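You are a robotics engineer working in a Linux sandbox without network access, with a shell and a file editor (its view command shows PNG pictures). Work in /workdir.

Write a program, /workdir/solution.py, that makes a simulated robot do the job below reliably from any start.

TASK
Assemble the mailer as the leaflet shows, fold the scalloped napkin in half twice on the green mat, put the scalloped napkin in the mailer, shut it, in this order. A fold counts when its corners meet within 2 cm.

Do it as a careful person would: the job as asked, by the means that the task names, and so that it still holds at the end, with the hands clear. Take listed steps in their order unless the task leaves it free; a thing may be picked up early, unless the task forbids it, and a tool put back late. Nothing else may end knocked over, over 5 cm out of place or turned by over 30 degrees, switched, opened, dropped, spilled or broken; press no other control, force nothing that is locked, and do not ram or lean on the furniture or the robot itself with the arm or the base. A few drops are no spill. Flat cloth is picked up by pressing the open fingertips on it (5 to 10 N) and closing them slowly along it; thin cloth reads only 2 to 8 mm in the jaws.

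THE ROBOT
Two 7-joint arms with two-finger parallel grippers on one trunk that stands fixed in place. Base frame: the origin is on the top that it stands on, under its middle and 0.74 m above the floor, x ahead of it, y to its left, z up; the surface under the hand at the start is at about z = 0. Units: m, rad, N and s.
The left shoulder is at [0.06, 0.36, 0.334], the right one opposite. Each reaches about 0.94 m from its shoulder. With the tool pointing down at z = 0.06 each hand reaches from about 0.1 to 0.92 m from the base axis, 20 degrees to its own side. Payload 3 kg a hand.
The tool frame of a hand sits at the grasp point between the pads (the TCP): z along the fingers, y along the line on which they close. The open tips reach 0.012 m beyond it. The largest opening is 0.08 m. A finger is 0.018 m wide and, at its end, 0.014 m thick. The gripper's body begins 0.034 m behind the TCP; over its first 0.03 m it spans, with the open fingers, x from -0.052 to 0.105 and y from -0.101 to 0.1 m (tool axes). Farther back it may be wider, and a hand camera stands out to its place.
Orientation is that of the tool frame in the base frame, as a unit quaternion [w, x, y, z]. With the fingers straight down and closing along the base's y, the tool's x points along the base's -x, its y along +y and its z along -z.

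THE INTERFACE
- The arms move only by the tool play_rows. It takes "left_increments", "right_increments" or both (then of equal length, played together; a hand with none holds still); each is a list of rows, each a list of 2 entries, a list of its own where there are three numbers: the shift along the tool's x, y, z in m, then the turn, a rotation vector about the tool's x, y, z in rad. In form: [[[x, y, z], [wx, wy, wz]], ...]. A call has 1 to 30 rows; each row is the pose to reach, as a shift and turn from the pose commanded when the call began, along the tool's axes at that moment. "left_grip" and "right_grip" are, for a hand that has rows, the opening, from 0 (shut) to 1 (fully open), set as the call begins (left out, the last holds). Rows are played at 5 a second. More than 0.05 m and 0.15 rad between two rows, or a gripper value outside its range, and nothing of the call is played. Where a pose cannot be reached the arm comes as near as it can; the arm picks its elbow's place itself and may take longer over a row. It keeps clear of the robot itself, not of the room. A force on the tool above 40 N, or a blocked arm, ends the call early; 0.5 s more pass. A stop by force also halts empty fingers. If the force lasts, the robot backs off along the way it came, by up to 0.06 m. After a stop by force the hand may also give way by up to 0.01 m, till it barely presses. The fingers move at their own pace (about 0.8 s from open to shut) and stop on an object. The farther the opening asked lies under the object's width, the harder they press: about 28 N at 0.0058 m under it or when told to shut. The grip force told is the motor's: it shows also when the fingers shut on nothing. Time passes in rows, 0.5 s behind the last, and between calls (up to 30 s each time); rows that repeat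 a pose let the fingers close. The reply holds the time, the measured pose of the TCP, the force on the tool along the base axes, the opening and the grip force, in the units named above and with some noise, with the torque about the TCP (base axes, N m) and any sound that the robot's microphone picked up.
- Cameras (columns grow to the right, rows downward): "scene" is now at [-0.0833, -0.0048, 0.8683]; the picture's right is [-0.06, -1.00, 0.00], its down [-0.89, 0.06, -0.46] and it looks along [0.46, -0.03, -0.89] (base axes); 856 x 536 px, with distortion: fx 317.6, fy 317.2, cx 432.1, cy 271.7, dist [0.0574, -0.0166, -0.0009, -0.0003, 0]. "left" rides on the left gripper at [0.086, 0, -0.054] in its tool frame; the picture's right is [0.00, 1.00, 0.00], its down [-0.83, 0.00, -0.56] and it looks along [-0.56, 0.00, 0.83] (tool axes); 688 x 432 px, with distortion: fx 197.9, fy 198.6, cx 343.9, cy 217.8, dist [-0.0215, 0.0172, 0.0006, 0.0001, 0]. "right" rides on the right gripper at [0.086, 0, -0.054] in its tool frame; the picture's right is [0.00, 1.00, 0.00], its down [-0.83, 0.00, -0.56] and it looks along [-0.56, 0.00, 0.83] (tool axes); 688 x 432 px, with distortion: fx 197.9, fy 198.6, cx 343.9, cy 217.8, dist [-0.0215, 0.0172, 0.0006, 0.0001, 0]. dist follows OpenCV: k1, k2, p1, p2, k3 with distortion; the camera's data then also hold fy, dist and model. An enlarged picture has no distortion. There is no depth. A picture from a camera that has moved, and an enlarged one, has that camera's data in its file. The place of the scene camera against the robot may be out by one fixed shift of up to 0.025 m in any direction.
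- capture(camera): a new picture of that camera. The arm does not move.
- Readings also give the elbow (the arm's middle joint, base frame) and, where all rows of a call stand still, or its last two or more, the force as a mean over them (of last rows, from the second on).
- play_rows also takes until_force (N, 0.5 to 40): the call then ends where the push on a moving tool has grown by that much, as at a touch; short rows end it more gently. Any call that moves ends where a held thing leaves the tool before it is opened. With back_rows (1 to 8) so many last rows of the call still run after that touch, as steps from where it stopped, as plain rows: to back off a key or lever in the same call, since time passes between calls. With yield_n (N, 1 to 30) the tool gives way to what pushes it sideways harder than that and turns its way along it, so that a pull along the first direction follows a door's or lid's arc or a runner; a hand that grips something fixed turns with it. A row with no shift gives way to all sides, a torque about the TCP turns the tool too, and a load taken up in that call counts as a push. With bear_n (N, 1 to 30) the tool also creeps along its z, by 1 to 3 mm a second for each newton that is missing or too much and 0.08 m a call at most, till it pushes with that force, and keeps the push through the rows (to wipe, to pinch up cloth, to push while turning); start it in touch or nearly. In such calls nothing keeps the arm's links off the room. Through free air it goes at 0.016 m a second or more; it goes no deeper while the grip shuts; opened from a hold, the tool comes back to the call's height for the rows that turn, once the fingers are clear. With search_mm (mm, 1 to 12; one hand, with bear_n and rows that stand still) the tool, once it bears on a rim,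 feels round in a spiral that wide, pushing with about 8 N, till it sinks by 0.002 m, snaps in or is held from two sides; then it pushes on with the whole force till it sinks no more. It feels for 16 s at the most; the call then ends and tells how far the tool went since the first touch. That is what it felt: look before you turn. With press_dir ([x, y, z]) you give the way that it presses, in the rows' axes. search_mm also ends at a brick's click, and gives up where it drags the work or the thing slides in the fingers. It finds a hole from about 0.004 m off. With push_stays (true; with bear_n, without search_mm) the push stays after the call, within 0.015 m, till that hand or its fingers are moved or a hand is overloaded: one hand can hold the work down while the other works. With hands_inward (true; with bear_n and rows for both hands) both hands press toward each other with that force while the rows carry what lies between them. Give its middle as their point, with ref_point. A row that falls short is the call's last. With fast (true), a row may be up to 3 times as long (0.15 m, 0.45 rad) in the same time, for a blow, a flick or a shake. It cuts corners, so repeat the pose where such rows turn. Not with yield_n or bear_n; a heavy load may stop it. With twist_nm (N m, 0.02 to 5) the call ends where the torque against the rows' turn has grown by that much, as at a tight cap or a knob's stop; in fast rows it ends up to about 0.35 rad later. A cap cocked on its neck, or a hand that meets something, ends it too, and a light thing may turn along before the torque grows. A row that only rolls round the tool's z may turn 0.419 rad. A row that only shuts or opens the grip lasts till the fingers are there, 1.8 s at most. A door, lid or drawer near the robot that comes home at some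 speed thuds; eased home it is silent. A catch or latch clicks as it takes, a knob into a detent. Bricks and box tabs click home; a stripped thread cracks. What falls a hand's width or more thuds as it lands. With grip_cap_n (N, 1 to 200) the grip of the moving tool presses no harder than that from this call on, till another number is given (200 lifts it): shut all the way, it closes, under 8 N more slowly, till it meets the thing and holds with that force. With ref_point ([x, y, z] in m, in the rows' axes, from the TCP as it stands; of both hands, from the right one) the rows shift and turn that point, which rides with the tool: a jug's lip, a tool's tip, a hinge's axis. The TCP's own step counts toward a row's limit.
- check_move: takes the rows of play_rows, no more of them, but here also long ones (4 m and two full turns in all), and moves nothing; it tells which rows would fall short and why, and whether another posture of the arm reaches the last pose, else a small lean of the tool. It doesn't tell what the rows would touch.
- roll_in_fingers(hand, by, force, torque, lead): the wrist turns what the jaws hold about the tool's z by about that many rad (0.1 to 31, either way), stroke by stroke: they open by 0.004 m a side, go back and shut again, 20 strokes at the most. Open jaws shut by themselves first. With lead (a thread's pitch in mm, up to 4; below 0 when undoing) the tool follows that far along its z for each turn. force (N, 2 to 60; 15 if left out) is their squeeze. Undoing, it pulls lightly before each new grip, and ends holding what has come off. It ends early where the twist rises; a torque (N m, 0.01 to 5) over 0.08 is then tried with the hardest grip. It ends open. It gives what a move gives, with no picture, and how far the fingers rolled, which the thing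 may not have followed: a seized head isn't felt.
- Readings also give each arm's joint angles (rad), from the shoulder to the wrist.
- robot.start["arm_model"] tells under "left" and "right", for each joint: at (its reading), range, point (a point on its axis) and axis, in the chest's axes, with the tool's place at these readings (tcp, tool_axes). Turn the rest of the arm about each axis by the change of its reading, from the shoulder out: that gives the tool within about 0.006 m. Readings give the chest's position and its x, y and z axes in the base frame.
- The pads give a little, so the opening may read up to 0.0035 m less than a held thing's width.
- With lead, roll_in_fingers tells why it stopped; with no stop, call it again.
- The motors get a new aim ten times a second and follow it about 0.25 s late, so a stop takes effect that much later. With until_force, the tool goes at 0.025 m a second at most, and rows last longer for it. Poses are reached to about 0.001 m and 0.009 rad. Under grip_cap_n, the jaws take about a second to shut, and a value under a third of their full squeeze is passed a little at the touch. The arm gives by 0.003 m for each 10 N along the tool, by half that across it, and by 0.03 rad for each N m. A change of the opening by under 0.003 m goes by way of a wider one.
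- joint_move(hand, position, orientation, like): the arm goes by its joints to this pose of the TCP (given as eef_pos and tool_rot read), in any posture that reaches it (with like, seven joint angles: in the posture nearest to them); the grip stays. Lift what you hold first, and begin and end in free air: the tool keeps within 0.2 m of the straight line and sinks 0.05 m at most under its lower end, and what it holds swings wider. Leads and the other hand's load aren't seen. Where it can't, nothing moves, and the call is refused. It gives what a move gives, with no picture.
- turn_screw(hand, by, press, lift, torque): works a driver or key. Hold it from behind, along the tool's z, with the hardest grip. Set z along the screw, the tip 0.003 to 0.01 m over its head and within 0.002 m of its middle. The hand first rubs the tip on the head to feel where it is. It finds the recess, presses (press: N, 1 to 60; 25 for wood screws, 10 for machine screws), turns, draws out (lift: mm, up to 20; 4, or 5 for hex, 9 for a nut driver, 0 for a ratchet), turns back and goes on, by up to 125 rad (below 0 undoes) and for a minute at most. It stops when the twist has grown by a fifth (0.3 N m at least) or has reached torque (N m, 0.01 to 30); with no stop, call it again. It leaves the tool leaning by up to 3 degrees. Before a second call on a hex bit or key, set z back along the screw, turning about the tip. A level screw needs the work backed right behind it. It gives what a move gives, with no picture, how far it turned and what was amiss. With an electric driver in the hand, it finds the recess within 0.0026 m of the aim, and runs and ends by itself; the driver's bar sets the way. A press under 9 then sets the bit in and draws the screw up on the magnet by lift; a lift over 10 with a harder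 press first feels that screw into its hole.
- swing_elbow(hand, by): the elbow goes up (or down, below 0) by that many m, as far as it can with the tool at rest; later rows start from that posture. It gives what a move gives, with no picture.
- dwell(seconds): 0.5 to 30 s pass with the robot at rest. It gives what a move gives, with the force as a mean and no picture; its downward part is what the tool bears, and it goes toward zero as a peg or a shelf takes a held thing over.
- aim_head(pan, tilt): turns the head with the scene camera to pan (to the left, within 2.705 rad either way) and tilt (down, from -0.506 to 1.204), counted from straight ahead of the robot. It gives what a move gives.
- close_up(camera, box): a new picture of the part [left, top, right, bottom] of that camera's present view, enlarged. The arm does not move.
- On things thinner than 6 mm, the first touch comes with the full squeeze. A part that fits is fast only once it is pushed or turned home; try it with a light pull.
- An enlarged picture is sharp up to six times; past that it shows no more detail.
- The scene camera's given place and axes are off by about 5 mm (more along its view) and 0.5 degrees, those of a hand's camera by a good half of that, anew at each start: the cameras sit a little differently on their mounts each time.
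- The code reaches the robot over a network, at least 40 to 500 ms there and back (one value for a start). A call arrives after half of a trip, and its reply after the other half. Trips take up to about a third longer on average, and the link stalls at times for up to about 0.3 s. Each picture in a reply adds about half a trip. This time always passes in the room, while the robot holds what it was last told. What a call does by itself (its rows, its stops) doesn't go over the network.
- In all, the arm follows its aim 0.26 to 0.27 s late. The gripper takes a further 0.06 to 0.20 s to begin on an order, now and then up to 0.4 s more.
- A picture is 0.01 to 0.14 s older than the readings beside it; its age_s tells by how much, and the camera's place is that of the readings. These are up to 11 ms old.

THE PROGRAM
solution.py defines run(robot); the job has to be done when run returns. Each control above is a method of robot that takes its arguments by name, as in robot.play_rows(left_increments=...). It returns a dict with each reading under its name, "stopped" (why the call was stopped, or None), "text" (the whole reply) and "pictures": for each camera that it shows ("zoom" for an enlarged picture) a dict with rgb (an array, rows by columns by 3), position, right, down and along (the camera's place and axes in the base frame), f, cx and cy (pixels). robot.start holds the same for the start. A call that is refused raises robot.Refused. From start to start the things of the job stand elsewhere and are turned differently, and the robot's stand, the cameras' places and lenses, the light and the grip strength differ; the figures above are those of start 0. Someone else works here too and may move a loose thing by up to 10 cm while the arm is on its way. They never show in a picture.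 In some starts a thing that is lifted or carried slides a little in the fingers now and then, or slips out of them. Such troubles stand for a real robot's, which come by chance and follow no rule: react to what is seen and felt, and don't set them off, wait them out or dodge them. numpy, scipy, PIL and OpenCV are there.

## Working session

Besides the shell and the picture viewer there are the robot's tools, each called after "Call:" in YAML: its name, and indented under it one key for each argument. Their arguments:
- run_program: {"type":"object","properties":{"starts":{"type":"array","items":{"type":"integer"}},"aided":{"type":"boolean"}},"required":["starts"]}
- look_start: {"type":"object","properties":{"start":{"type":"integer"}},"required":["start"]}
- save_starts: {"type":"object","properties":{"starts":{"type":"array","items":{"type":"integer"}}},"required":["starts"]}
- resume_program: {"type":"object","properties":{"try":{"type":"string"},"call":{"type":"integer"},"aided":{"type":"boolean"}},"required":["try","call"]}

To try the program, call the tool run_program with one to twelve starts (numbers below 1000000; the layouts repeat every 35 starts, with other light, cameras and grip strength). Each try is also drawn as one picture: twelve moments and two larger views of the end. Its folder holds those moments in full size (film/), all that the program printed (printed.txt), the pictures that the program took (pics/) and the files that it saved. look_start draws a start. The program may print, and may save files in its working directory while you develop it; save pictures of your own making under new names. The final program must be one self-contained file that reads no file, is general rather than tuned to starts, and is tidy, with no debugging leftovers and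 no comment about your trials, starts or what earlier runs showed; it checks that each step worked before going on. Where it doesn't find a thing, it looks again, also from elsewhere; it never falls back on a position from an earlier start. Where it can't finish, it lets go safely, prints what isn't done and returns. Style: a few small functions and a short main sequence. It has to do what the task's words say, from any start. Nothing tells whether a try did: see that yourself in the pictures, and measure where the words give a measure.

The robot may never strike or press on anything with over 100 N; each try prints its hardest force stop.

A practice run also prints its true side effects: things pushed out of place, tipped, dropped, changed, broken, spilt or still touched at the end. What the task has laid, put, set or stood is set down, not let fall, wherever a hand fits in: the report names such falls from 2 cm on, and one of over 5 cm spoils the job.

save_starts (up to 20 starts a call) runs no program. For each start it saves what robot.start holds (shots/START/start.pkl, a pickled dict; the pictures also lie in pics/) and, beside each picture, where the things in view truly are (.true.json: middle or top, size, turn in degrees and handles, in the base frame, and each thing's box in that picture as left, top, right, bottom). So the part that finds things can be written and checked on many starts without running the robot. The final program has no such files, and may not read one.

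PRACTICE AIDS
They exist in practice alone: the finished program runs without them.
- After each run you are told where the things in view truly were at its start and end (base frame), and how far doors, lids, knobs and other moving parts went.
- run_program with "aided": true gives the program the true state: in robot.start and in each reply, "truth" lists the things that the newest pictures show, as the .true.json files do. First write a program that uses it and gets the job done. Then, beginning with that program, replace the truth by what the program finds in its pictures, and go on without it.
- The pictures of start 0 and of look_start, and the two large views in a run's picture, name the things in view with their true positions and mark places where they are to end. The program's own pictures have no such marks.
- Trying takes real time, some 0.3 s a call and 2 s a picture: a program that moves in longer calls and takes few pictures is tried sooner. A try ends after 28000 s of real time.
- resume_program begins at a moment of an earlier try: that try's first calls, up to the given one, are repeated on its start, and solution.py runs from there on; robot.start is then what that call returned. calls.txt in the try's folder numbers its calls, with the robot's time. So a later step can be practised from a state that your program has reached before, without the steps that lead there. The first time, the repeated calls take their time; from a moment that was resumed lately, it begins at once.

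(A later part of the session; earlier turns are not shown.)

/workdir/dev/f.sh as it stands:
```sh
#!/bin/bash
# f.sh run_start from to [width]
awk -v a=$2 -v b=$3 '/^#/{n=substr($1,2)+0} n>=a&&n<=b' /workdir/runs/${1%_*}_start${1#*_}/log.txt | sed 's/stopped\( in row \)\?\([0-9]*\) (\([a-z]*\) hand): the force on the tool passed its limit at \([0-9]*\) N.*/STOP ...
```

```bash
cd /workdir && sed -n 1,300p src/see.py
```

```text
# ---------------------------------------------------------------- pictures

CAMERAS = ('scene',) + HANDS


def camera_doubt():
    """How sure each camera's given shift and turn are, as an information matrix."""
    return np.diag(np.repeat([0.015, 0.009, 0.003, 0.005, 0.003, 0.005], 3) ** -2.)


def nudge(twist):
    pose = shift(*twist[:3])
    pose[:3, :3] = Rotation.from_rotvec(twist[3:]).as_matrix()
    return pose


class View:
    """A picture without distortion, and what it tells of card (1), no card (-1) or an arm in the way (0)."""

    def __init__(self, rig, camera, picture):
        self.rig, self.index = rig, CAMERAS.index(camera)
        self.f, self.middle = picture['f'], vec(picture['cx'], picture['cy'])
        self.mount = shift(*picture['position'])
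        self.mount[:3, :3] = Rotation.from_matrix(np.c_[picture['right'], picture['down'], picture['along']]).as_matrix()
        rgb = np.float32(picture['rgb'])
        if 'dist' in picture:
            lens = [np.array([[self.f, 0, picture['cx']], [0, fy, picture['cy']], [0, 0, 1]])
                    for fy in (picture['fy'], self.f)]
            rgb = cv2.undistort(rgb, lens[0], vec(*picture['dist']), None, lens[1])
        self.rgb, self.size = cv2.GaussianBlur(rgb, (0, 0), 0.7), vec(*rgb.shape[1::-1])
        red, green, blue = np.moveaxis(np.log(self.rgb + 4), 2, 0)
        self.pink, self.light = red - 1.8 * green + 0.8 * blue, green
        self.free = self.clear_of_arms() & (rgb.sum(2) > 0)
        self.wood = (red - blue > 0.32) & (self.pink < 0.15)
        card = np.clip((self.pink - 0.2) / 0.1, -1, 1)
        self.card = np.where(self.free | self.wood, card, np.maximum(card, 0))

    @property
    def pose(self):
        return self.mount @ nudge(self.rig.skew[self.index])

    def project(self, points):
        """Pixels and depths of points."""
        pose = self.pose
        local = (points - pose[:3, 3]) @ pose[:3, :3]
        return self.middle + self.f * local[..., :2] / np.maximum(local[..., 2:], 1e-3), local[..., 2]

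    def rays(self, pixels):
        return np.c_[(pixels - self.middle) / self.f, np.ones(len(pixels))] @ self.pose[:3, :3].T

    def grid(self, step):
        return np.mgrid[step / 2:self.size[1]:step, step / 2:self.size[0]:step][::-1].transpose(1, 2, 0)

    def sample(self, image, pixels):
        return cv2.remap(np.float32(image), np.float32(pixels), None, cv2.INTER_LINEAR)

    def clear_of_arms(self):
        grid = self.grid(8)
        rays = self.rays(grid.reshape(-1, 2))
        balls = np.concatenate([self.rig.arms[hand].balls(posture(self.rig, hand))[0, :8 if i == self.index else None]
                                for i, hand in enumerate(HANDS, 1)])
        to_balls = balls[:, :3] - self.pose[:3, 3]
        along = np.maximum(0, rays @ to_balls.T) / np.linalg.norm(rays, axis=1, keepdims=True)
        free = ((to_balls ** 2).sum(1) - along ** 2 > (balls[:, 3] + 0.03) ** 2).all(1).reshape(grid.shape[:2])
        if self.index:
            free &= grid[..., 1] < 0.58 * self.size[1]
        return cv2.resize(np.uint8(free), np.int32(self.size), interpolation=cv2.INTER_NEAREST) > 0


def take_view(rig, camera, points=None):
    """A new picture; that of the scene camera is enlarged round `points`, if they are given."""
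    if points is None:
        picture = rig.call('capture', camera=camera)['pictures'][camera]
    else:
        wide = rig.overview
        local = (points - wide['position']) @ np.c_[wide['right'], wide['down'], wide['along']]
        lens = np.array([[wide['f'], 0, wide['cx']], [0, wide['fy'], wide['cy']], [0, 0, 1]])
        pixels = cv2.projectPoints(local, np.zeros(3), np.zeros(3), lens, vec(*wide['dist']))[0][:, 0]
        box = np.clip(np.r_[pixels.min(0) - 22, pixels.max(0) + 22], 0, 2 * wide['rgb'].shape[1::-1])
        picture = rig.call('close_up', camera=camera, box=np.int32(box).tolist())['pictures']['zoom']
    return View(rig, camera, picture)


# ---------------------------------------------------------------- seeing the mailer

NAMES = list(PANELS)
BEND = 0.0012         # radius of a crease
BLOOM = 0.6           # pixels by which the card's colour spreads in a picture


def panel_map():
    """Which panel lies at each millimetre of the flat blank; -1 where there is no card."""
    found = np.full((500, 420), -1, np.int32)
    for index, (*_, outline) in enumerate(PANELS.values()):
        cv2.fillPoly(found, [np.int32(16 * (1000 * np.array(outline) + (210, 145)))], index, shift=4)
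    return found


def rim_points():
    """Points along the rims of all panels, the way out of the card at each, and its panel."""
    rows = []
    for index, (*_, outline) in enumerate(PANELS.values()):
        outline = np.array(outline)
        for a, b in zip(outline, np.roll(outline, -1, 0)):
            count = int(np.linalg.norm(b - a) / 0.009)
            out = (b - a)[::-1] * (1, -1) / np.linalg.norm(b - a)
            out *= np.sign(out @ (a - outline.mean(0)))
            rows += [(*a + (b - a) * (k + 0.5) / count, *out, index) for k in range(count)]
    rows = np.array(rows)
    return rows[:, :2], rows[:, 2:4], rows[:, 4].astype(int)


def carried_by(crease):
    """The panels that turn with a crease."""
    return [crease] + [name for child in NAMES if PANELS[child][0] == crease for name in carried_by(child)]


PANEL_MAP = panel_map()
RIM, RIM_OUT, RIM_PANEL = rim_points()
RIM_CREASE = PANEL_MAP[tuple(np.int32(1000 * RIM + 1.3 * RIM_OUT + (210.5, 145.5)).T[::-1])] >= 0
TURNS_WITH = np.array([[name in carried_by(crease) for crease in NAMES[1:]] for name in NAMES])


def cast(eye, rays, poses, names=NAMES):
    """How far along each ray the first of the panels `names` lies."""
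    depth = np.full(len(rays), np.inf)
    for name in names:
        start, way = (eye - poses[name][:3, 3]) @ poses[name][:3, :3], rays @ poses[name][:3, :3]
        far = (np.clip(start[2], 0, CARD) - start[2]) / (way[:, 2] + 1e-9)
        u, v = (np.clip(1000 * (start[i] + far * way[:, i]) + at, 0, end).astype(int)
                for i, at, end in ((0, 210.5, 419), (1, 145.5, 499)))
        met = (PANEL_MAP[v, u] == NAMES.index(name)) & (far > 0) & (far < depth)
        depth[met] = far[met]
    return depth


def visible_rim(view, poses, names):
    """Rim points of the panels `names` that stand out in a view.

    Returns their places, panels, pixels, outward normals in the picture, the size of a pixel there,
    and whether they stand against other card.
    """
    chosen = np.isin(RIM_PANEL, [NAMES.index(name) for name in names])
    panel, eye = RIM_PANEL[chosen], view.pose[:3, 3]
    frames = np.array([poses[name] for name in NAMES])[panel, :3]
    face = CARD * np.where(RIM_CREASE[chosen], 0.5, ((eye - frames[..., 3]) * frames[..., 2]).sum(1) > 0)
    points = np.einsum('nij,nj->ni', frames, np.c_[RIM[chosen], face, np.ones(len(face))])
    pixels, depth = view.project(points)
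    outward, onward = (view.project(points + 1e-4 * np.einsum('nij,nj->ni', frames[..., :2], way))[0] - pixels
                       for way in (RIM_OUT[chosen], RIM_OUT[chosen, ::-1] * (1, -1)))
    normal = onward[:, ::-1] * (1, -1) / (np.linalg.norm(onward, axis=1, keepdims=True) + 1e-12)
    normal *= np.sign((normal * outward).sum(1))[:, None]
    pixel = np.maximum(depth, 0.01) / view.f
    pixels += (RIM_CREASE[chosen] * BEND / pixel)[:, None] * normal
    probe = np.maximum(3, 0.003 / pixel)[:, None] * normal
    probes = np.concatenate([pixels + times * probe for times in (-1, 0, 1, 2)])
    inner, rim, near, far = cast(eye, view.rays(probes), poses).reshape(4, -1)
    good = ((depth > 0.03) & (rim > depth - 0.004) & (inner < 9) & (np.minimum(near, far) > depth + 0.012)
            & ((near < 9) == (far < 9)) & (abs(pixels - view.size / 2) < view.size / 2 - 12).all(1))
    return [some[good] for some in (points, panel, pixels, normal, pixel, near < 9)]


def edge_offsets(view, pixels, normal, step, against):
    """Pixels by which the edges lie beyond where they are expected: nan where none shows, inf where one may be hidden."""
    across = pixels[:, None] + (step[:, None] * np.arange(-9, 10))[..., None] * normal[:, None]
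    card, pink, light, free = (view.sample(image, across) for image in (view.card, view.pink, view.light, view.free))
    inside, beyond = np.minimum(card[:, :-6], card[:, 1:-5]), np.maximum(card[:, 5:-1], card[:, 6:])
    linear = pink * np.exp(light)
    fading = (linear[:, 2:-4] - linear[:, 4:-2]) / (linear[:, 1:-5].clip(1) + 1)
    contrast = (3 * abs(light[:, 2:-4] - light[:, 4:-2]) + 1.5 * abs(fading)).clip(0, 1.5)
    strength = np.where(against[:, None], (inside > 0) * (free[:, 6:] + card[:, 6:] > 0.9) * (contrast + 0.15),
                        np.minimum(inside, -beyond).clip(0, 0.6) + 0.5 * fading.clip(0, 1))
    best = np.argmax(strength - 0.02 * abs(np.arange(-6, 7)), 1)[:, None]
    window = np.take_along_axis(linear, best + np.arange(7), 1)
    share = (window[:, 1:6] - window[:, 6:]) / (window[:, :1] - window[:, 6:]).clip(1)
    offset = step * (best[:, 0] - 6 + ~against * (share.clip(-0.1, 1.1).sum(1) - 2.5)) - BLOOM * ~against
    hidden = (card[:, 6:13] == 0).any(1) | ((free[:, 6:13] < 1) & (card[:, 6:13] > -0.5) & (card[:, 6:13] < 0.5)).any(1)
    return np.where(np.take_along_axis(strength, best, 1)[:, 0] > 0.6, offset, np.where(hidden, np.inf, np.nan))


def find_edges(view, poses, reach, names=NAMES):
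    """Look across the rims of the card, up to `reach` either way, for their edges in a view.

    Returns the rim points, their panels, the direction in which each was sought, how far off it was found
    (nan if not at all), how exact that is, and whether it stands against other card.
    """
    points, panel, pixels, normal, pixel, against = visible_rim(view, poses, names)
    offset = edge_offsets(view, pixels, normal, np.maximum(1, reach / 6 / pixel), against) if len(pixel) else pixel
    way = np.c_[normal, -(normal * (pixels - view.middle)).sum(1) / view.f] @ view.pose[:3, :3].T
    noise = np.hypot(0.5 * pixel, np.where(against, 0.0018, 0.0006))
    return [some[~np.isinf(offset)] for some in (points, panel, way, offset * pixel, noise, against)]


def locked(rig, crease):
    """Whether side walls that have clicked home hold this crease."""
    if crease in ('front', 'back'):
        return len(rig.clicked) == 2
    return crease[1] in rig.clicked and crease[0] != 'wing'


class Sighting:
    """The mailer's pose and creases, and the cameras' errors, brought to agree with the edges in some views."""

    def __init__(self, rig, views, box, folds, reaches=(0.008, 0.005, 0.003)):
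        skew, angles = rig.skew, vec(*[folds[name] for name in NAMES[1:]])
        stiff = (abs(angles) < 4) | [locked(rig, name) for name in NAMES[1:]]
        loose = np.r_[.02, .02, .0004, .004, .004, .1, np.where(stiff, 0.012, 0.08)]
        prior, state = block_diag(np.diag(loose ** -2), rig.sure), np.zeros(len(loose) + 18)
        self.box, self.folds = box, folds
        for reach in reaches:
            poses = panel_poses(self.box, self.folds)
            slopes, offset, noise, weight, panel, against = map(np.concatenate, zip(*[
                self.measure(view, poses, reach) for view in views]))
            change = np.zeros(len(state))
            for scale in np.linspace(reach / 0.001, 1.5, 4):
                misfit = (offset - slopes @ change) / noise
                trust = weight / noise ** 2 / (1 + (misfit / scale) ** 2) ** 2
                sure = prior + (slopes.T * trust) @ slopes
                change = np.linalg.solve(sure, slopes.T @ (trust * offset) - prior @ state)
            state += change
            self.box, self.folds = box @ nudge(state[:6]), dict(zip(NAMES[1:], angles + np.degrees(state[6:-18])))
            self.skew = rig.skew = skew + state[-18:].reshape(3, 6)
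        rig.skew, self.box = skew, flat(*self.box[:2, 3], heading(self.box[:, 0]))
        doubt, found = np.linalg.inv(sure), (weight > 0) & (abs(misfit) < 3)
        self.sure, spread = np.linalg.inv(doubt[-18:, -18:]), np.sqrt(np.diag(doubt))
        self.doubt = np.linalg.norm(spread[[0, 1, 5]] * (1, 1, 0.15))
        self.share = found[~against].sum() / ((~against).sum() + 3)
        self.found, self.missed = (dict(zip(NAMES[1:], TURNS_WITH[panel[some]].sum(0))) for some in (found, ~found))
        self.score = 2 * found.sum() - len(found)

    def measure(self, view, poses, reach):
        points, panel, way, offset, noise, against = find_edges(view, poses, reach)
        pivots = np.array([apply(poses[name], (*PANELS[name][1], CARD / 2)) for name in NAMES[1:]])
        axes = np.array([poses[name][:3, :2] @ (PANELS[name][2][1], -PANELS[name][2][0]) for name in NAMES[1:]])

        def rigid(pose):
            return np.c_[way @ pose[:3, :3], np.cross(points - pose[:3, 3], way) @ pose[:3, :3]]
        turning = np.einsum('nki,ni->nk', np.cross(axes, points[:, None] - pivots), way) * TURNS_WITH[panel]
        slopes = np.c_[rigid(self.box), turning, -np.kron(np.eye(3)[view.index], rigid(view.pose))]
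        found = np.isfinite(offset)
        return slopes, np.nan_to_num(offset), noise, found / (2 + found.sum() / 40), panel, against


def search_place(views, box, folds, far, turn):
    """The place within `far` and `turn` of `box` at which the card covers most pink."""
    points, random = card_points(np.eye(4), folds), np.random.default_rng(0)
    points = points[::2]
    best, size = vec(*box[:2, 3], heading(box[:, 0])), vec(far, far, turn)
    count = int(np.clip(far ** 2 * turn * 1500, 300, 12000))
    while size[0] > 0.003:
        x, y, yaw = (best + size * np.r_[np.zeros((1, 3)), random.uniform(-1, 1, (count, 3))]).T[..., None]
        placed = np.stack(np.broadcast_arrays(x + cos(yaw) * points[:, 0] - sin(yaw) * points[:, 1],
                                              y + sin(yaw) * points[:, 0] + cos(yaw) * points[:, 1], points[:, 2]), -1)
        cover = sum(view.sample(view.card, view.project(placed)[0].clip(-9, 9999)).sum(1) for view in views)
        best = np.c_[x, y, yaw][np.argmax(cover)]
        size, count = np.minimum(size / 2, (0.04, 0.04, 12)), 300
    return flat(*best)


def search_crease(views, box, folds, crease):
    """The angle of one crease that accounts best for the pink areas and the edges in the views."""
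    moving = carried_by(crease)
    angles = np.r_[folds[crease], np.arange(0, 112, 3)]
    options = [panel_poses(box, {**folds, crease: angle}) for angle in angles]
    score = -0.01 * abs(angles - folds[crease])
    for view in views:
        eye, pixels = view.pose[:3, 3], view.grid(6)
        card, rays = view.sample(view.card, pixels).ravel(), view.rays(pixels.reshape(-1, 2))
        open_ = (card != 0) & np.isinf(cast(eye, rays, options[0], [name for name in NAMES if name not in moving]))
        for i, poses in enumerate(options):
            depth = cast(eye, rays[open_], poses, moving)
            score[i] += 1e4 * (card[open_] * (6 * np.nan_to_num(depth, posinf=0) / view.f) ** 2).sum()
            offset = find_edges(view, poses, 0.003, moving)[3]
            score[i] += 0.3 * np.where(np.isnan(offset), -0.5, 1 - (offset / 0.006) ** 2).clip(-0.5).sum()
    return angles[np.argmax(score)]


def refold(rig, views, seen, creases):
    """Try other angles for `creases`, and for bent ones whose rims do not show where they should."""
    for crease in NAMES[1:]:
        bent = crease in ('front', 'back') or abs(seen.folds[crease]) > 8
        amiss = bent and seen.missed[crease] > 2 + 0.5 * seen.found[crease]
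        if not locked(rig, crease) and (crease in creases or amiss):
            angle = search_crease(views, seen.box, seen.folds, crease)
            if abs(angle - seen.folds[crease]) > 2:
                again = Sighting(rig, views, seen.box, {**seen.folds, crease: angle})
                if again.score > seen.score + 4 and again.found[crease] > 0.7 * again.missed[crease]:
                    seen = again
    return seen


def sight(rig, views, creases):
    """Find the mailer in the views, ever farther from where and how it is expected."""
    best = refold(rig, views, Sighting(rig, views, rig.box, rig.folds), creases)
    for far, turn in ((0.02, 6), (0.05, 12), (0.12, 25), (0.25, 180)):
        if best.share > 0.72:
            break
        for folds in (rig.folds, rig.seen)[:1 + bool(creases)]:
```

```bash
cd /workdir && sed -n 300,449p src/see.py; cat src/napkin.py
```

```text
        for folds in (rig.folds, rig.seen)[:1 + bool(creases)]:
            seen = Sighting(rig, views, search_place(views, rig.box, folds, far, turn), folds)
            if seen.share > 0.3:
                best = max(best, refold(rig, views, seen, creases), key=lambda seen: seen.score)
    return best


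def take_views(rig):
    """Pictures of the mailer from all cameras that have it in view."""
    points = card_points(rig.box, rig.folds)
    views = [take_view(rig, 'scene', points)]
    for hand in HANDS:
        x, y, z = ((points - apply(rig.aim[hand], (0.086, 0, -0.054))) @ rig.aim[hand][:3, :3]).T
        ahead, down = 0.83 * z - 0.56 * x, -0.56 * z - 0.83 * x
        if ((abs(y) < 1.7 * ahead) & (down > -ahead) & (down < 0.3 * ahead) & (ahead < 0.7)).any():
            views.append(take_view(rig, hand))
    return views


def look(rig, creases=(), elsewhere=True):
    """Find where the mailer is and how it is folded, with a special eye on `creases` and those just folded."""
    if isinstance(rig, Rehearsal):
        return
    creases = [name for name in NAMES[1:]
               if name in creases or abs(rig.folds[name] - rig.seen[name]) > 8 and not locked(rig, name)]
    views = take_views(rig)
    seen = sight(rig, views, creases)
    hand = other(rig.holder[0]) if rig.holder else 'right'
    for facings in ((260, 240, 280, 180), (110, 130, 90, 150))[:2 * elsewhere]:
        unseen = [name for name in creases if seen.found[name] < 4 and name[0] not in ('top', 'inner')]
        if seen.share > 0.6 and seen.doubt < 0.002 and not unseen:
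            break
        try:
            go_to_view(rig, hand, apply(seen.box if seen.share > 0.4 else rig.box, (0, 0.03, 0)), facings)
        except Failed:
            continue
        views += take_views(rig)
        seen = sight(rig, views, creases)
    if seen.share < 0.4:
        raise Failed('the mailer is not to be seen')
    if seen.share > 0.8:
        rig.skew, rig.sure = seen.skew, seen.sure
    rig.box, rig.seen = seen.box, {**rig.folds, **seen.folds}
    rig.folds = dict(rig.seen)
    if rig.holder:
        held = np.linalg.inv(rig.box) @ rig.aim[rig.holder[0]]
        rig.held = shift(z=rig.held[2, 3] - held[2, 3]) @ held


# ---------------------------------------------------------------- seeing the table and the napkin

GLOW = 9              # mm by which it looks larger than it is
HEM = 0.007           # from a corner of the napkin to its white


def from_above(view, images, middle, half, z, step):
    """The cells of a level square round `middle`, and what each of a view's `images` shows there."""
    span = np.arange(step / 2 - half, half, step)
    cells = np.stack(np.broadcast_arrays(middle[0] + span[:, None], middle[1] + span, z), -1)
    pixels = view.project(cells)[0].clip(-9, 9999)
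    return [cells[..., :2]] + [view.sample(image, pixels) for image in images]


def densest(view, image, side):
    """The middle of the square on the table that holds most of `image`, and how full it is."""
    cells, shown = from_above(view, [image], (0.4, 0), 0.7, CARD, 0.002)
    cover = cv2.blur(shown, (round(side / 0.002),) * 2, borderType=cv2.BORDER_CONSTANT)
    return cells.reshape(-1, 2)[cover.argmax()], cover.max()


def see_table(rig, view):
    """Find the mat, and the right end of the leaflet that stands behind it; tells whether the mat showed."""
    rig.mat, cover = densest(view, view.pink < -0.2, 2 * MAT)
    line = vec(*rig.mat, 0) + [(MAT + 0.032, -by, 0.005) for by in np.arange(0.1, 0.32, 0.002)]
    bare = np.convolve(view.sample(view.wood, view.project(line[None])[0])[0], np.ones(15), 'valid') > 14
    rig.leaflet = rig.mat[0] + MAT + 0.005, line[np.argmax(np.r_[bare[:-1], True]), 1]
    return cover > 0.25


def align_scene(rig, scene, close):
    """Take the scene camera's shift from where it and a hand's camera see the blank."""
    rig.box = sight(rig, [close], []).box
    offset = (rig.box - search_place([scene], rig.box, rig.folds, 0.05, 4))[:3, 3]
    rig.skew[0, :3] += offset @ scene.mount[:3, :3]


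def patch(mask, worth, mend=1):
    """The connected part of `mask` with most `worth`, with gaps up to `mend` cells closed and thin lines left out."""
    for kind, size in ((cv2.MORPH_CLOSE, mend), (cv2.MORPH_OPEN, 5)):
        mask = cv2.morphologyEx(np.uint8(mask), kind, np.ones((size, size)))
    parts = cv2.connectedComponents(mask)[1]
    return (parts == np.argmax(np.bincount(parts.ravel(), (worth * mask).ravel()))) & (mask > 0)


class Napkin:
    """The napkin as it lies near `middle`; its frame is at its far right corner, with y along its far edge."""

    def __init__(self, view, middle):
        cells, pink, wood, free = from_above(view, (view.pink, view.wood, view.free), middle, 0.26, CLOTH, 0.001)
        on_mat = abs(cells - middle).max(2) < MAT - 0.006
        white = (abs(pink) < 0.2) & (wood < 0.5) & (free > 0.5) & (cells[..., 0] < middle[0] + MAT)
        hem = (pink > 0.2) & (on_mat | (cv2.dilate(pink, np.ones((5, 5))) > 0.65))
        cloth = cv2.erode(np.uint8(patch(white | hem, on_mat, 5)), np.ones((GLOW, GLOW))) > 0
        self.whole = cloth.sum() > 5000 and free[cv2.dilate(np.uint8(cloth), np.ones((13, 13))) > 0].min() > 0.5
        if not self.whole:
            return
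        self.near, (self.inside, around) = middle, (
            change(np.uint8(cloth), np.ones((27, 27))) > 0 for change in (cv2.erode, cv2.dilate))
        self.outside = (abs(cells - middle).max(2) < MAT - 0.02) & ~around
        points, face = cells[cloth], cells[patch(white & cloth, on_mat)]
        yaw = (cv2.minAreaRect(np.float32(1000 * points))[2] + 45) % 90 - 45
        diagonals = np.array([(cos(yaw + by), sin(yaw + by)) for by in (-45, 45)]).T
        corners, top = points[np.argmax(points @ diagonals, 0)], face[np.argmax(face @ diagonals, 0)]
        self.frame = flat(*corners[0], heading(corners[1] - corners[0]) - 90)
        self.points = (points - corners[0]) @ self.frame[:2, :2]
        self.size, self.spread = np.ptp(self.points, axis=0), np.linalg.norm(corners - top, axis=1) - HEM
        x, y = (self.points - self.points.mean(0))[abs(self.points[:, 0] / self.size[0] + 0.5) < 0.4].T
        self.middle = flat(*points.mean(0), heading(self.frame[:, 0]) + np.degrees(np.polyfit(x, y, 1)[0]) / 2)

    def edge(self, side, inset):
        """A frame on its left (`side` 1) or right edge, `inset` from the far one."""
        across = side * self.points[abs(self.points[:, 0] + inset) < 0.01, 1]
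        return self.frame @ shift(-inset, side * across.max())

    def confirm(self, view):
        """Make sure that it still lies as it was seen."""
        pink, free = from_above(view, (view.pink, view.free), self.near, 0.26, CLOTH, 0.001)[1:]
        wrong = (free > 0.5) & np.where(pink < -0.2, self.inside, self.outside)
        print('c%d' % wrong.sum(), end=' ')  # dev
        if wrong.sum() > 600:
            raise Failed('the napkin has been moved')


def look_at_napkin(rig, hand):
    """Hold a hand's camera over the mat and find the napkin; from farther up if it is not all in view."""
    for x, y, height in ((0, 0, 0.2), (0.02, 0, 0.28), (-0.04, -0.06, 0.3)):
        travel(rig, hand, tool((*rig.mat + (x, y), height), 180))
        napkin = Napkin(take_view(rig, hand), rig.mat)
        if napkin.whole:
            return napkin
    raise Failed('the napkin is not to be seen')


def napkin_inside(rig):
    """Whether the right hand, held over the open mailer, sees the white of the napkin on its floor."""
    view = take_view(rig, 'right')
    pixels = view.project(apply(rig.box, np.mgrid[-0.07:0.07:29j, -0.06:0.06:25j, 0.006:0.006:1j].T[0]))[0]
    free, white = (view.sample(image, pixels) for image in (view.free, view.free & (abs(view.pink) < 0.2)))
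    print('white %.2f of %.2f' % (white.sum() / (free.sum() + 1), free.mean()), end=' ')  # dev
    return white.sum() > 0.3 * free.sum()


# ---------------------------------------------------------------- handling the napkin

CLOTH = 0.004         # height of its top on the mat
LAYER = 0.0004        # and what each further layer adds
INSET = 0.05          # how far from its far edge the halved napkin is taken
QUARTER = 0.122       # its side when it lies in four


def drop_elbow(rig, hand):
    """Near the shoulder the forearm stands steep, and then the fingers chatter on the table."""
    if np.hypot(*(rig.aim[hand][:2, 3] - rig.arms[hand].points[0, :2])) < 0.48 and rig.now[hand + '_elbow'][2] > 0.54:
        rig.call('swing_elbow', hand=hand, by=-0.12)


def touch(rig, hand, spot, newtons):
    """Come down on `spot` in small steps till the hand pushes with about that force; returns its aim then."""
    rig.go(hand, shift(z=0.003) @ spot, speed=0.05, rest=2)
    rig.settle(hand)
    free, low = rig.force(hand)[2], shift(z=0.0005) @ spot
    for _ in range(7):
        if not rig.jog(hand, low, 3):
            return shift(z=-0.001) @ spot
        push = rig.force(hand)[2] - free
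        if push > 0.8 * newtons:
            break
        low = shift(z=-np.clip(0.0003 * (newtons - push), 0.0005, 0.0012)) @ low
    return low


def gather(rig, hand, spot, opening, newtons, slide=0):
    """Press the open fingers on the cloth and close them along it; returns how thick it is in the jaws.

    With `slide` the hand moves along its y as they close, so that one finger stays where it is.
    """
    rig.go(hand, shift(z=0.008) @ spot, grip=opening, speed=0.05)
    low, along = touch(rig, hand, spot, newtons), slide * opening / 2 * spot[:3, 1]
    for part in np.linspace(0, 1, int(opening / 0.006) + 1)[1:]:
        left = (1 - part) * opening
        rig.jog(hand, shift(*part * along + 0.0008 * (left < 0.012) * UP) @ low, 2, max(0.001, left))
    rig.go(hand, *[shift(*along + z * UP) @ spot for z in (0.002, 0.005)], speed=0.03, rest=2, grip=0)
    return rig.width(hand)


def pinch(rig, hand, spot, opening):
    drop_elbow(rig, hand)
    for attempt in range(8):
        if 0.0005 < gather(rig, hand, spot, opening + 0.004 * (attempt // 2), 4) < 0.012:
            return
    raise Failed('the napkin could not be pinched')


def scoop(rig, hand, napkin, edge, layers, reach, enough):
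    """Hold the cloth down about `reach` inside its left edge, and push all layers up against that finger with
    the other one. Returns how far inside the edge it was held down."""
    for tilt in (1.1, 1.6, 2.1):
        opening = reach + 0.005
        spot = edge @ tool((0, -reach, CLOTH + (layers - 1) * LAYER), 180, tilt, 90, (0, -opening / 2, 0))
        travel(rig, hand, shift(z=0.02) @ spot, opening)
        drop_elbow(rig, hand)
        napkin.confirm(take_view(rig, hand))
        if enough[0] < gather(rig, hand, spot, opening, 6, -1) < enough[1]:
            return reach
        rig.go(hand, edge @ tool((0, 0.014 - reach, 0.008), 180), grip=0.036, rest=3)
        rig.go(hand, shift(z=0.03) @ rig.aim[hand])
        reach += 0.003
    raise Failed('the fingers did not get all layers of the napkin')


def smooth(rig, hand, spot):
    """Hold the cloth down with the finger on the tool's +y side and stroke it flat with the other one."""
    rig.go(hand, shift(z=0.035) @ spot, grip=0, rest=2)
    low = touch(rig, hand, spot, 4)
    for opening in np.linspace(0.01, 0.08, 8):
        rig.jog(hand, low @ shift(y=-opening / 2), 2, opening)
    rig.go(hand, shift(z=0.04) @ rig.aim[hand], speed=0.05)


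def fold_by_ridge(rig, first, napkin, opening=0.024, length=0.105):
    """Lift the open napkin by its middle line, so that the halves hang together, and lay it down."""
    def both(middle, path, **options):
        rig.move({hand: [middle @ shift(x, 0, z) @ grip for x, z in path] for hand, grip in grips.items()}, **options)
    grips = {hand: tool((0, 0.085 * side, CLOTH), 90 * side, nod=15, point=(HALF, 0, 0))
             for hand, side in (('right', -1), ('left', 1))}
    for hand in (first, other(first)):
        travel(rig, hand, shift(z=0.02) @ napkin.middle @ grips[hand], opening)
    napkin.confirm(take_view(rig, first))
    for hand, grip in grips.items():
        pinch(rig, hand, napkin.middle @ grip, opening)
    both(napkin.middle, [(0, 0.03), (0.3 * length, 0.8 * length)], speed=0.1)
    goal = flat(*rig.mat + (0, 0.012), 0)
    both(goal, [(length + 0.01, length + 0.03)], speed=0.1, rest=4)
    both(goal, [((length + 0.01) * (1 - sin(t)), (length - 0.003) * cos(t) + 0.003) for t in range(0, 91, 15)],
         speed=0.06, rest=1)
    both(goal, [(-0.007, 0.006)], grip=dict.fromkeys(HANDS, 0.014), rest=3)
    both(goal, [(-0.019, 0.006), (-0.026, 0.012), (-0.026, 0.055)], speed=0.04)     # tips the ridge over, outward


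def fold_over(rig, hand, napkin):
    """Take the left end of the halved napkin over to the right one, and stroke its corners flat."""
    edge = napkin.edge(1, INSET)
    span = gap(edge, napkin.edge(-1, INSET))[0]
    reach = scoop(rig, hand, napkin, edge, 2, 0.046, (0.00205, 0.005))
    end = span - reach - 0.002

    def at(along, z, lean):
        return edge @ tool((0.004 * (along - reach) / (end - reach), -along, z + THICK * sin(lean)), 180, lean, 270)
    rig.go(hand, *[at(reach + t * (end - reach), CLOTH * (1 + t) + z, lean) for t, z, lean in (
        (0, .009, 0), (.03, .028, 0), (.16, .055, 4), (.5, .07, 14), (.8, .053, 24), (.95, .025, 30), (1, .002, 30))],
        speed=0.08, rest=1)
    rig.go(hand, at(end + 0.008, 0.012, 20), at(end + 0.016, 0.012, 5), grip=0.04, rest=3, speed=0.03, rate=0.4)
    rig.go(hand, shift(z=0.035) @ rig.aim[hand], speed=0.06)
    smooth(rig, hand, edge @ tool((INSET - 0.016, 0.045 - span, CLOTH + 3 * LAYER), 180, 1.2, 90))


def pick_napkin(rig, napkin):
    """Lift the folded napkin by all its layers; returns the length that hangs from the fingers."""
    edge = napkin.edge(1, 0.06)
    reach = scoop(rig, 'right', napkin, edge, 4, 0.044, (0.0023, 0.014))
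    length = QUARTER - reach
    rig.go('right', *[edge @ tool((0, -reach - on * length, z), 180)
                      for on, z in ((0, 0.022), (0.3, 0.85 * length), (1, length + 0.07))], speed=0.1, rest=2)
    return length


def lay_in_box(rig, length=0.078):
    """Draw the hanging napkin in over the side wall, so that its corners trail and do not curl under."""
    def at(x, z):
        return rig.box @ tool((x, -0.008, z), 270, nod=4)
    end = 0.054 - length
    travel(rig, 'right', at(0.14, length + 0.09))
    look(rig, elsewhere=False)
    travel(rig, 'right', at(0.14, length + 0.06))
    if rig.width('right') < 0.001:
        raise Failed('the napkin has slipped out of the fingers')
    rig.go('right', at(0.14, length + 0.025), at(0.075, length + 0.018), at(0.045, 0.07), at(0.02, 0.04),
           at(end + 0.018, 0.023), at(end, 0.018), speed=0.06, rest=1)
    rig.go('right', at(end - 0.01, 0.02), grip=0.02, rest=3)
    rig.go('right', at(end - 0.01, 0.07), speed=0.06)
    rig.go('right', rig.box @ tool((0, -0.03, 0.13), 270, nod=4))
```

```bash
cd /workdir && cat dev/ve.py; grep -n -B14 'look 14 ' runs/072_start111/log.txt | cut -c1-170; grep -A3 'look 14 ' runs/072_start111/log.txt | cut -c1-170
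```

```text
"""vision evaluation on saved looks: ve.py run...  [-v] [-d n,n] [-move|-fail|-early]"""
import sys,time; sys.path.insert(0,'/workdir/dev')
from vl import *
g=sources(); globals().update(g); np.set_printoptions(precision=1,suppress=True,linewidth=200)
def short(k): return k[0].upper() if isinstance(k,str) else 'rl'[k[1]<0]+k[0][0]
args=sys.argv[1:]; show=[int(x) for x in args[args.index('-d')+1].split(',')] if '-d' in args else []; ims=[]; rnd=np.random.default_rng(1)
for run in [a for a in args if '_' in a]:
    rig=None; E=[]; T=0; N=len(glob.glob('/workdir/runs/%s/look*.pkl'%run.replace('_','_start'))); last=None
    for n in range(1,N+1):
        d=load(run,n); rig=rig_for(g,d,rig); t=time.time(); views=[View(rig,c,p) for c,p in d['pics'].items()]
        box,fo=d['truth']; rig.box,rig.folds=d['guess'][0],dict(d['guess'][1]); rig.seen=last or dict(rig.folds); last={**rig.folds,**fo}
        rig.clicked={k for k in(1,-1) if last[('inner',k)]>95}; rig.folds.update({(a,k):v for k in rig.clicked for a,v in(('outer',89.5),('top',79),('inner',100))})
        if (run,n)==('062_24',28): rig.folds.update({'front':52,('outer',-1):50,('top',-1):45})
        if n>6 and '-move' in args and not d['holder']: rig.box=shift(*rnd.uniform(-.07,.07,2))@rig.box@spin(UP,rnd.uniform(-15,15))
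        if n>6 and '-fail' in args and n<N:
            nx=load(run,n+1)['guess'][1]; rig.seen=dict(rig.folds); rig.folds.update({k:v for k,v in nx.items() if abs(v-last[k])>15 and k[0] not in('outer','top','inner')})
        if n>6 and '-early' in args: rig.folds.update({k:v for k,v in rig.seen.items() if not locked(rig,k)})
        if n==1:
            b=search_place(views[:1],box,rig.folds,.04,4); rig.skew[0,:3]=(box-b)[:3,3]@views[0].pose[:3,:3]
        ch=[k for k in NAMES[1:] if abs(rig.folds[k]-rig.seen[k])>8 and not locked(rig,k)]
        s=sight(rig,views,ch); T+=time.time()-t
        if s.share>.8: rig.skew,rig.sure=s.skew,s.sure
        e=np.linalg.inv(box)@s.box; bad={short(k):(round(v),round(s.folds[k]),int(s.found[k]),int(s.missed[k])) for k,v in fo.items() if abs(s.folds[k]-v)>(8 if k[0] not in('top','inner') else 30) or k in ch and (s.found[k]<5 or s.found[k]<s.missed[k])}
        E.append((*e[:2,3]*1000,heading(e[:,0])))
        if '-v' in args or n>5 and(bad or np.hypot(*E[-1][:2])>3 or abs(E[-1][2])>1 or s.share<.72 or s.doubt>.0015):
            print(n,d['where'][:5],d['step'][:10],e[:2,3]*1000,'%.1f'%E[-1][2],'doubt %.1f share %.2f'%(1000*s.doubt,s.share),str(bad).replace(' ','').replace("'",''))
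        if n in show: rig.skew,k=s.skew,rig.skew; ims+=[(draw(g,v,s.box,s.folds),n) for v in views]; rig.skew=k
    E=np.array(E[5:]); print('==',run,'rms',np.sqrt((E**2).mean(0)),'%.2fs/look'%(T/n))
if ims: sheet(ims,3,520,380)
86-#108 171s carry_blank:9  L[0,-1,-1] w0.1 
87-#109 172s carry_blank:12  
88-#110 174s carry_blank:14  M=(407,-388,2,170,0) L[-2,0,1] w0.1 R[2,0,0] w0.0 
89-#111 176s carry_blank:14  L[-4,0,1] w0.1 R[4,-1,0] w0.0 
90-#112 178s carry_blank:17  M=(418,-389,2,170,0) stopped in row 5 (left hand): the force on the tool passed its limit at 40 N (the readings are from after the stop); the
91-#113 179s carry_blank:17  M=(421,-389,2,170,0) L[-2,3,0] w0.1 R[2,0,0] w0.0 
92-#114 181s carry_blank:17  M=(429,-389,2,171,0) L[-9,18,5] w0.1 
93-#115 182s carry_blank:19  M=(425,-389,2,172,0) L[-3,6,1] w0.1 
94-#116 183s carry_blank:20  M=(424,-390,30,172,8) B=2 L[-1,3,-1] w0.1 
95-#120 190s go_to_view:9  M=(424,-390,29,173,7) L[-2,3,1] w0.1 
96-#121 192s go_to_view:9  L[-1,3,1] w0.1 
97-     route spare right 0.010 go_to_view [ 0.429 -0.43   0.232]
98-#125 201s go_to_view:9  L[-1,3,1] w0.1 
99-#126 202s go_to_view:9  L[-2,3,-1] w0.1 
100:   look 14 pics 9 err -9.6,8.9,0.5 share 0.29 doubt 0.9 moved 13 cpu 7.0  the mailer is not to be seen 
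   look 14 pics 9 err -9.6,8.9,0.5 share 0.29 doubt 0.9 moved 13 cpu 7.0  the mailer is not to be seen 
== blank [-0.034  0.011 -0.029  0.01 ] [ 0.423 -0.494] 177
#130 210s stand_clear:11  L[-1,3,-1] w0.1 
#131 213s stand_clear:11  L=2 L[0,2,0] w0.1 
```

```bash
cd /workdir && dev/f.sh 072_111 20 175 130 | grep -v -e 'stand_clear' -e go_to_view -e 'approach' | head -75
```

```text
   look 4 pics 3 err -0.4,-0.4,-0.3 share 0.95 doubt 0.5 moved 1   
== blank [-0.34   0.011 -0.05   0.027] [ 0.369 -0.457] 164
   look 5 pics 3 err -0.5,-0.5,-0.3 share 0.95 doubt 0.5 moved 1   
#31 48s carry_blank:8  L[0,-1,-1] w0.0 
#32 50s carry_blank:8  R[0,0,0] w0.2 
#34 57s carry_blank:8  R[0,0,0] w0.2 
#37 62s carry_blank:14  M=(263,-294,2,84,0) 
#38 63s carry_blank:14  M=(263,-293,2,84,0) L[1,4,0] w0.0 R[0,-3,-1] w0.2 
#39 70s carry_blank:17  M=(339,-382,2,141,0) lf=2 L[-2,1,-1] w0.0 R[3,-1,0] w0.2 
#40 73s carry_blank:17  M=(367,-377,2,163,0) L[-4,1,0] w0.0 R[4,-2,0] w0.2 
#41 74s carry_blank:19  M=(368,-377,2,164,0) 
#42 76s carry_blank:20  gap21
   look 6 pics 3 err 0.0,0.4,0.1 share 0.98 doubt 0.6 moved 2   
== blank [-0.051  0.011 -0.04   0.019] [ 0.372 -0.455] 166
   look 7 pics 3 err 0.1,0.1,-0.1 share 0.97 doubt 0.6 moved 0   
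#51 89s carry_blank:8  L[0,0,0] w0.0 
#52 90s carry_blank:8  R[0,0,0] w0.2 
#55 96s carry_blank:14  M=(368,-377,2,163,0) 
#56 97s carry_blank:14  M=(369,-378,2,163,0) 
#57 98s carry_blank:14  M=(369,-377,2,163,0) L[-3,0,0] w0.0 R[3,-1,0] w0.2 
#58 100s carry_blank:17  M=(372,-374,2,166,0) L[-2,0,0] w0.0 R[3,0,0] w0.2 
#60 103s carry_blank:20  gap25
   look 8 pics 3 err -0.4,-0.1,-0.1 share 0.98 doubt 0.6 moved 1   
== blank [-0.041  0.011 -0.037  0.015] [ 0.403 -0.469] 170
   look 9 pics 3 err -0.3,0.1,-0.0 share 0.97 doubt 0.6 moved 0   
#68 112s carry_blank:8  L[-1,0,-1] w0.0 
#69 113s carry_blank:8  R[0,0,1] w0.2 
#72 118s carry_blank:14  M=(373,-374,2,166,0) L[-3,0,0] w0.0 R[2,0,0] w0.2 
#73 119s carry_blank:14  L[-3,1,1] w0.0 R[3,-1,0] w0.2 
#74 122s carry_blank:17  M=(403,-388,2,170,0) L[-2,0,0] w0.0 R[2,0,0] w0.2 
#75 123s carry_blank:19  M=(403,-389,2,170,0) 
   look 10 pics 3 err -0.2,-0.8,-0.1 share 0.98 doubt 0.6 moved 1   
== blank [-0.038  0.011 -0.034  0.019] [ 0.429 -0.481] 173
   look 11 pics 3 err -0.1,-0.6,-0.1 share 0.96 doubt 0.6 moved 1   
#84 134s carry_blank:8  L[0,0,1] w0.0 
#85 135s carry_blank:8  R[0,0,1] w0.2 
#88 140s carry_blank:14  M=(404,-389,2,170,0) 
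#89 142s carry_blank:14  M=(403,-389,2,170,0) L[-3,1,0] w0.0 R[3,-1,0] w0.2 
#90 144s carry_blank:17  M=(413,-389,2,169,0) L[-1,5,0] w0.0 STOP r6 left 48N
#91 145s carry_blank:17  L[-4,11,1] w0.0 
#92 147s carry_blank:17  L[-3,8,1] w0.0 STOP r4 left 47N
#93 148s back_off:3  M=(412,-389,2,169,0) L[0,0,0] w18.5 R[-1,0,0] w39.9 STOP r3 left 54N
#94 149s back_off:3  M=(411,-389,2,169,0) L[-4,20,4] w15.9 
#95 153s back_off:3  L[-2,27,10] w36.4 R[0,-1,1] w39.9 
#96 154s back_off:4  M=(406,-389,7,170,3) B=2 ro=2 L[-2,5,0] w35.2 STOP r3 left 40N
#97 156s back_off:4  M=(408,-389,5,170,3) L[-13,36,1] w30.9 
#98 158s back_off:4  M=(408,-388,2,170,0) B=0 ro=0 lf=0 
   look 12 pics 3 err 0.4,0.3,-0.0 share 0.96 doubt 0.5 moved 5   
== blank [-0.038  0.011 -0.034  0.018] [ 0.432 -0.481] 173
   look 13 pics 3 err 0.4,0.2,-0.1 share 0.97 doubt 0.5 moved 1   
#106 167s carry_blank:8  L[0,1,0] w0.1 
#107 170s carry_blank:8  R[0,0,0] w0.0 
#108 171s carry_blank:9  L[0,-1,-1] w0.1 
#110 174s carry_blank:14  M=(407,-388,2,170,0) L[-2,0,1] w0.1 R[2,0,0] w0.0 
#111 176s carry_blank:14  L[-4,0,1] w0.1 R[4,-1,0] w0.0 
#112 178s carry_blank:17  M=(418,-389,2,170,0) STOP r5 left 40N
#113 179s carry_blank:17  M=(421,-389,2,170,0) L[-2,3,0] w0.1 R[2,0,0] w0.0 
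#114 181s carry_blank:17  M=(429,-389,2,171,0) L[-9,18,5] w0.1 
#115 182s carry_blank:19  M=(425,-389,2,172,0) L[-3,6,1] w0.1 
#116 183s carry_blank:20  M=(424,-390,30,172,8) B=2 L[-1,3,-1] w0.1 
   look 14 pics 9 err -9.6,8.9,0.5 share 0.29 doubt 0.9 moved 13  the mailer is not to be seen 
== blank [-0.034  0.011 -0.029  0.01 ] [ 0.423 -0.494] 177
   look 15 pics 3 err 0.6,-0.1,-0.1 share 0.97 doubt 0.5 moved 1   
#137 220s carry_blank:8  L[1,0,0] w0.1 
#139 224s carry_blank:8  R[1,0,1] w0.0 
#140 226s carry_blank:9  L[0,0,-2] w0.1 
#142 229s carry_blank:14  M=(423,-389,2,173,0) L[-3,0,0] w0.1 R[3,-1,-1] w0.0 
#151 239s carry_blank:20  M=(422,-390,8,175,0) rf=-4 ro=-6 rt=2 ri=4 lo=10 lt=2 L[-5,22,6] w0.1 R[-4,8,-2] w0.0 left hand out of r
#152 240s carry_blank:20  M=(422,-394,31,175,9) B=-9 ro=-8 ri=2 lo=6 li=3 L[-1,6,3] w0.1 R[1,2,-1] w0.0 left hand out of reach, ap
   look 16 pics 9 err 0.2,-1.0,-0.0 share 0.74 doubt 0.4 moved 32   
== blank [-0.019  0.011  0.016  0.012] [ 0.42 -0.44] 200
   look 17 pics 3 err -0.6,-0.3,-0.0 share 0.99 doubt 0.5 moved 1   
```

```bash
cd /workdir && grep -e '^== blank' -e '^-- ' -e stopped runs/072_start127/log.txt | cut -c1-110 | head -50; for s in 108 109 111 116 118 119 125 129 131 138 139; do echo $s $(grep -c 'carry_blank:19' runs/072_start$s/log.txt) $(grep -c 'carry_blank.*stopped' runs/072_start$s/log.txt) $(grep '^== blank' runs/072_start$s/log.txt | tail -1); done
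```

```text
== blank [-0.083  0.018 -0.002  0.034] [ 0.315 -0.393] 186
#39 48s carry_blank:17  M=(246,-168,2,210,0) stopped in row 6 (right hand): the force on the tool passed its l
#41 50s carry_blank:17  M=(250,-169,2,210,0) L[1,-1,2] w10.1 stopped in row 4 (left hand): the force on the to
== blank [-0.09   0.018  0.004  0.032] [ 0.316 -0.392] 185
== blank [0.004 0.018 0.018 0.04 ] [ 0.319 -0.39 ] 184
== blank [0.002 0.018 0.02  0.039] [ 0.32  -0.389] 184
== blank [-0.003  0.018  0.017  0.04 ] [ 0.319 -0.389] 184
== blank [-0.003  0.018  0.021  0.039] [ 0.32  -0.388] 184
== blank [-0.007  0.018  0.024  0.037] [ 0.32  -0.387] 183
-- raise_front_wall() at call 418
== blank [-0.014  0.018  0.026  0.036] [ 0.32  -0.386] 183
== blank [-0.012  0.018  0.027  0.036] [ 0.321 -0.387] 183
== blank [-0.007  0.018  0.024  0.037] [ 0.32  -0.388] 183
== blank [-0.004  0.018  0.02   0.039] [ 0.319 -0.389] 184
== blank [-0.008  0.018  0.023  0.038] [ 0.32  -0.388] 183
== blank [-0.004  0.018  0.019  0.04 ] [ 0.319 -0.39 ] 184
-- raise_front_wall() at call 676
108 1 0 == blank [-0.278 0.018 0.036 0.026] [ 0.48 -0.44] 180
109 1 0 == blank [-0.069 0.014 0.021 0.024] [ 0.39 -0.44] 220
111 11 3 == blank [-0.019 0.011 0.016 0.012] [ 0.42 -0.44] 200
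116 1 0 == blank [-0.421 0.014 0.029 0.016] [ 0.39 -0.44] 180
118 0 0
119 1 1 == blank [-0.125 0.018 0.03 0.039] [ 0.39 -0.44] 210
125 2 3 == blank [-0.155 0.014 0.026 0.029] [ 0.359 -0.383] 213
129 2 1 == blank [-0.014 0.014 0.031 0.04 ] [ 0.36 -0.41] 200
131 4 2 == blank [-0.072 0.015 0.033 -0.002] [ 0.45 -0.41] 180
138 2 0 == blank [-0.018 0.017 0.027 0.04 ] [ 0.39 -0.44] 220
139 7 1 == blank [-0.042 0.009 0.018 0.009] [ 0.42 -0.35] 200
```

```bash
cd /workdir && dev/f.sh 072_127 28 135 125 | grep -v -e 'stand_clear' -e go_to_view -e 'approach' | head -48; dev/f.sh 072_127 418 450 150 | head -20
```

```text
#31 34s carry_blank:8  L[0,0,0] w0.1 
#32 36s carry_blank:8  R[0,0,0] w0.0 
#34 41s carry_blank:8  R[0,-1,0] w0.0 
#37 45s carry_blank:14  L[0,2,0] w0.1 
#38 46s carry_blank:14  M=(241,-178,2,216,0) L[-2,3,0] w0.1 R[1,-3,2] w0.0 
#39 48s carry_blank:17  M=(246,-168,2,210,0) STOP r6 right 40N
#40 49s carry_blank:17  M=(247,-169,2,210,0) L[-3,4,4] w0.1 R[1,-2,2] w0.1 
#41 50s carry_blank:17  M=(250,-169,2,210,0) L[1,-1,2] w10.1 STOP r4 left 40N
#42 52s back_off:3  M=(248,-173,2,211,0) L[1,0,2] w39.8 R[-1,1,-1] w40.0 
   look 6 pics 3 err 0.6,0.0,0.1 share 0.97 doubt 0.5 moved 9   
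== blank [-0.09   0.018  0.004  0.032] [ 0.316 -0.392] 185
   look 7 pics 3 err 0.6,-0.1,0.0 share 0.97 doubt 0.5 moved 1   
#51 60s carry_blank:8  L[0,0,0] w0.0 
#52 62s carry_blank:8  R[0,0,0] w0.0 
#55 66s carry_blank:14  M=(248,-174,2,211,0) L[-1,2,2] w0.0 R[2,-4,-1] w0.0 
#56 71s carry_blank:17  M=(316,-111,2,185,0) L[0,3,1] w0.0 R[1,-4,-1] w0.0 
#57 72s carry_blank:19  M=(316,-112,2,185,0) 
   look 8 pics 3 err 0.2,0.2,-0.1 share 0.99 doubt 0.5 moved 1   
== blank [0.004 0.018 0.018 0.04 ] [ 0.319 -0.39 ] 184
   look 9 pics 3 err -0.0,0.9,-0.1 share 0.98 doubt 0.5 moved 0   
#67 82s carry_blank:8  L[0,0,0] w0.0 
   look 10 pics 3 err -0.8,0.8,-0.3 share 0.92 doubt 0.5 moved 6   
== blank [0.002 0.018 0.02  0.039] [ 0.32  -0.389] 184
   look 11 pics 3 err -0.9,0.9,-0.3 share 0.94 doubt 0.5 moved 1   
#419 385s hold_down:1  R[0,0,0] w79.6 
#421 388s hold_down:2  R[0,-3,19] w79.8 
#422 389s walk_edge_up:6  L[0,0,0] w79.7 R[0,-3,20] w79.8 
#423 393s walk_edge_up:6  M=(307,-113,2,187,0) R[0,-3,20] w79.8 
#424 394s walk_edge_up:6  L[0,0,1] w79.7 R[1,-4,19] w79.8 
#425 395s walk_edge_up:7  R[-1,-3,19] w79.8 
#426 396s walk_edge_up:9  R[0,-3,20] w79.8 
#427 398s walk_edge_up:17  L[0,6,1] w79.3 R[0,-4,19] w79.8 
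#428 402s walk_edge_up:17  M=(307,-114,6,187,3) B=3 L[-2,6,0] w79.6 R[0,-3,20] w79.8 
#429 407s walk_edge_up:17  M=(307,-114,8,187,4) F=8 L[0,5,-1] w80.0 R[0,-4,22] w79.8 left hand out of reach, approached as far as the arm can: row 22 
#430 408s walk_edge_up:17  L[-2,6,-2] w79.7 R[0,-4,22] w79.8 left hand out of reach, approached as far as the arm can: row 1 (row 1: joint 6 at its en
#431 409s walk_edge_up:17  M=(307,-114,8,187,5) F=10 B=5 L[-1,6,-1] w79.7 R[0,-5,24] w79.8 left hand out of reach, approached as far as the arm can: r
#432 410s raise_front_wall:4  L[-1,6,-2] w79.7 R[-1,-4,24] w79.8 left hand out of reach, approached as far as the arm can: row 1 (row 1: joint 6 at it
#433 410s raise_front_wall:4  M=(307,-114,9,187,5) L[-2,8,-2] w79.5 R[0,-5,24] w79.8 left hand out of reach, approached as far as the arm can: row 1 (
#434 411s raise_front_wall:4  L[-3,7,-2] w79.6 R[-2,-4,24] w79.8 left hand out of reach, approached as far as the arm can: row 1 (row 1: joint 6 at it
#435 412s raise_front_wall:4  L[-3,6,-3] w79.5 R[-1,-4,24] w79.8 left hand out of reach, approached as far as the arm can: row 1 (row 1: joint 6 at it
#436 413s raise_front_wall:4  L[-2,9,-2] w79.6 R[-2,-4,25] w79.8 left hand out of reach, approached as far as the arm can: row 1 (row 1: joint 6 at it
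#437 414s raise_front_wall:4  F=12 L[-4,10,-2] w79.6 R[-2,-5,24] w79.8 left hand out of reach, approached as far as the arm can: row 1 (row 1: joint 6
#438 415s raise_front_wall:5  M=(307,-114,8,187,4) F=6 L[1,1,-2] w79.9 R[-1,-6,23] w79.8 left hand out of reach, approached as far as the arm can: row
#439 416s raise_front_wall:5  M=(307,-114,2,187,0) F=1 B=0 R[0,-4,21] w79.8 left hand out of reach, approached as far as the arm can: row 1 (row 1: jo
```

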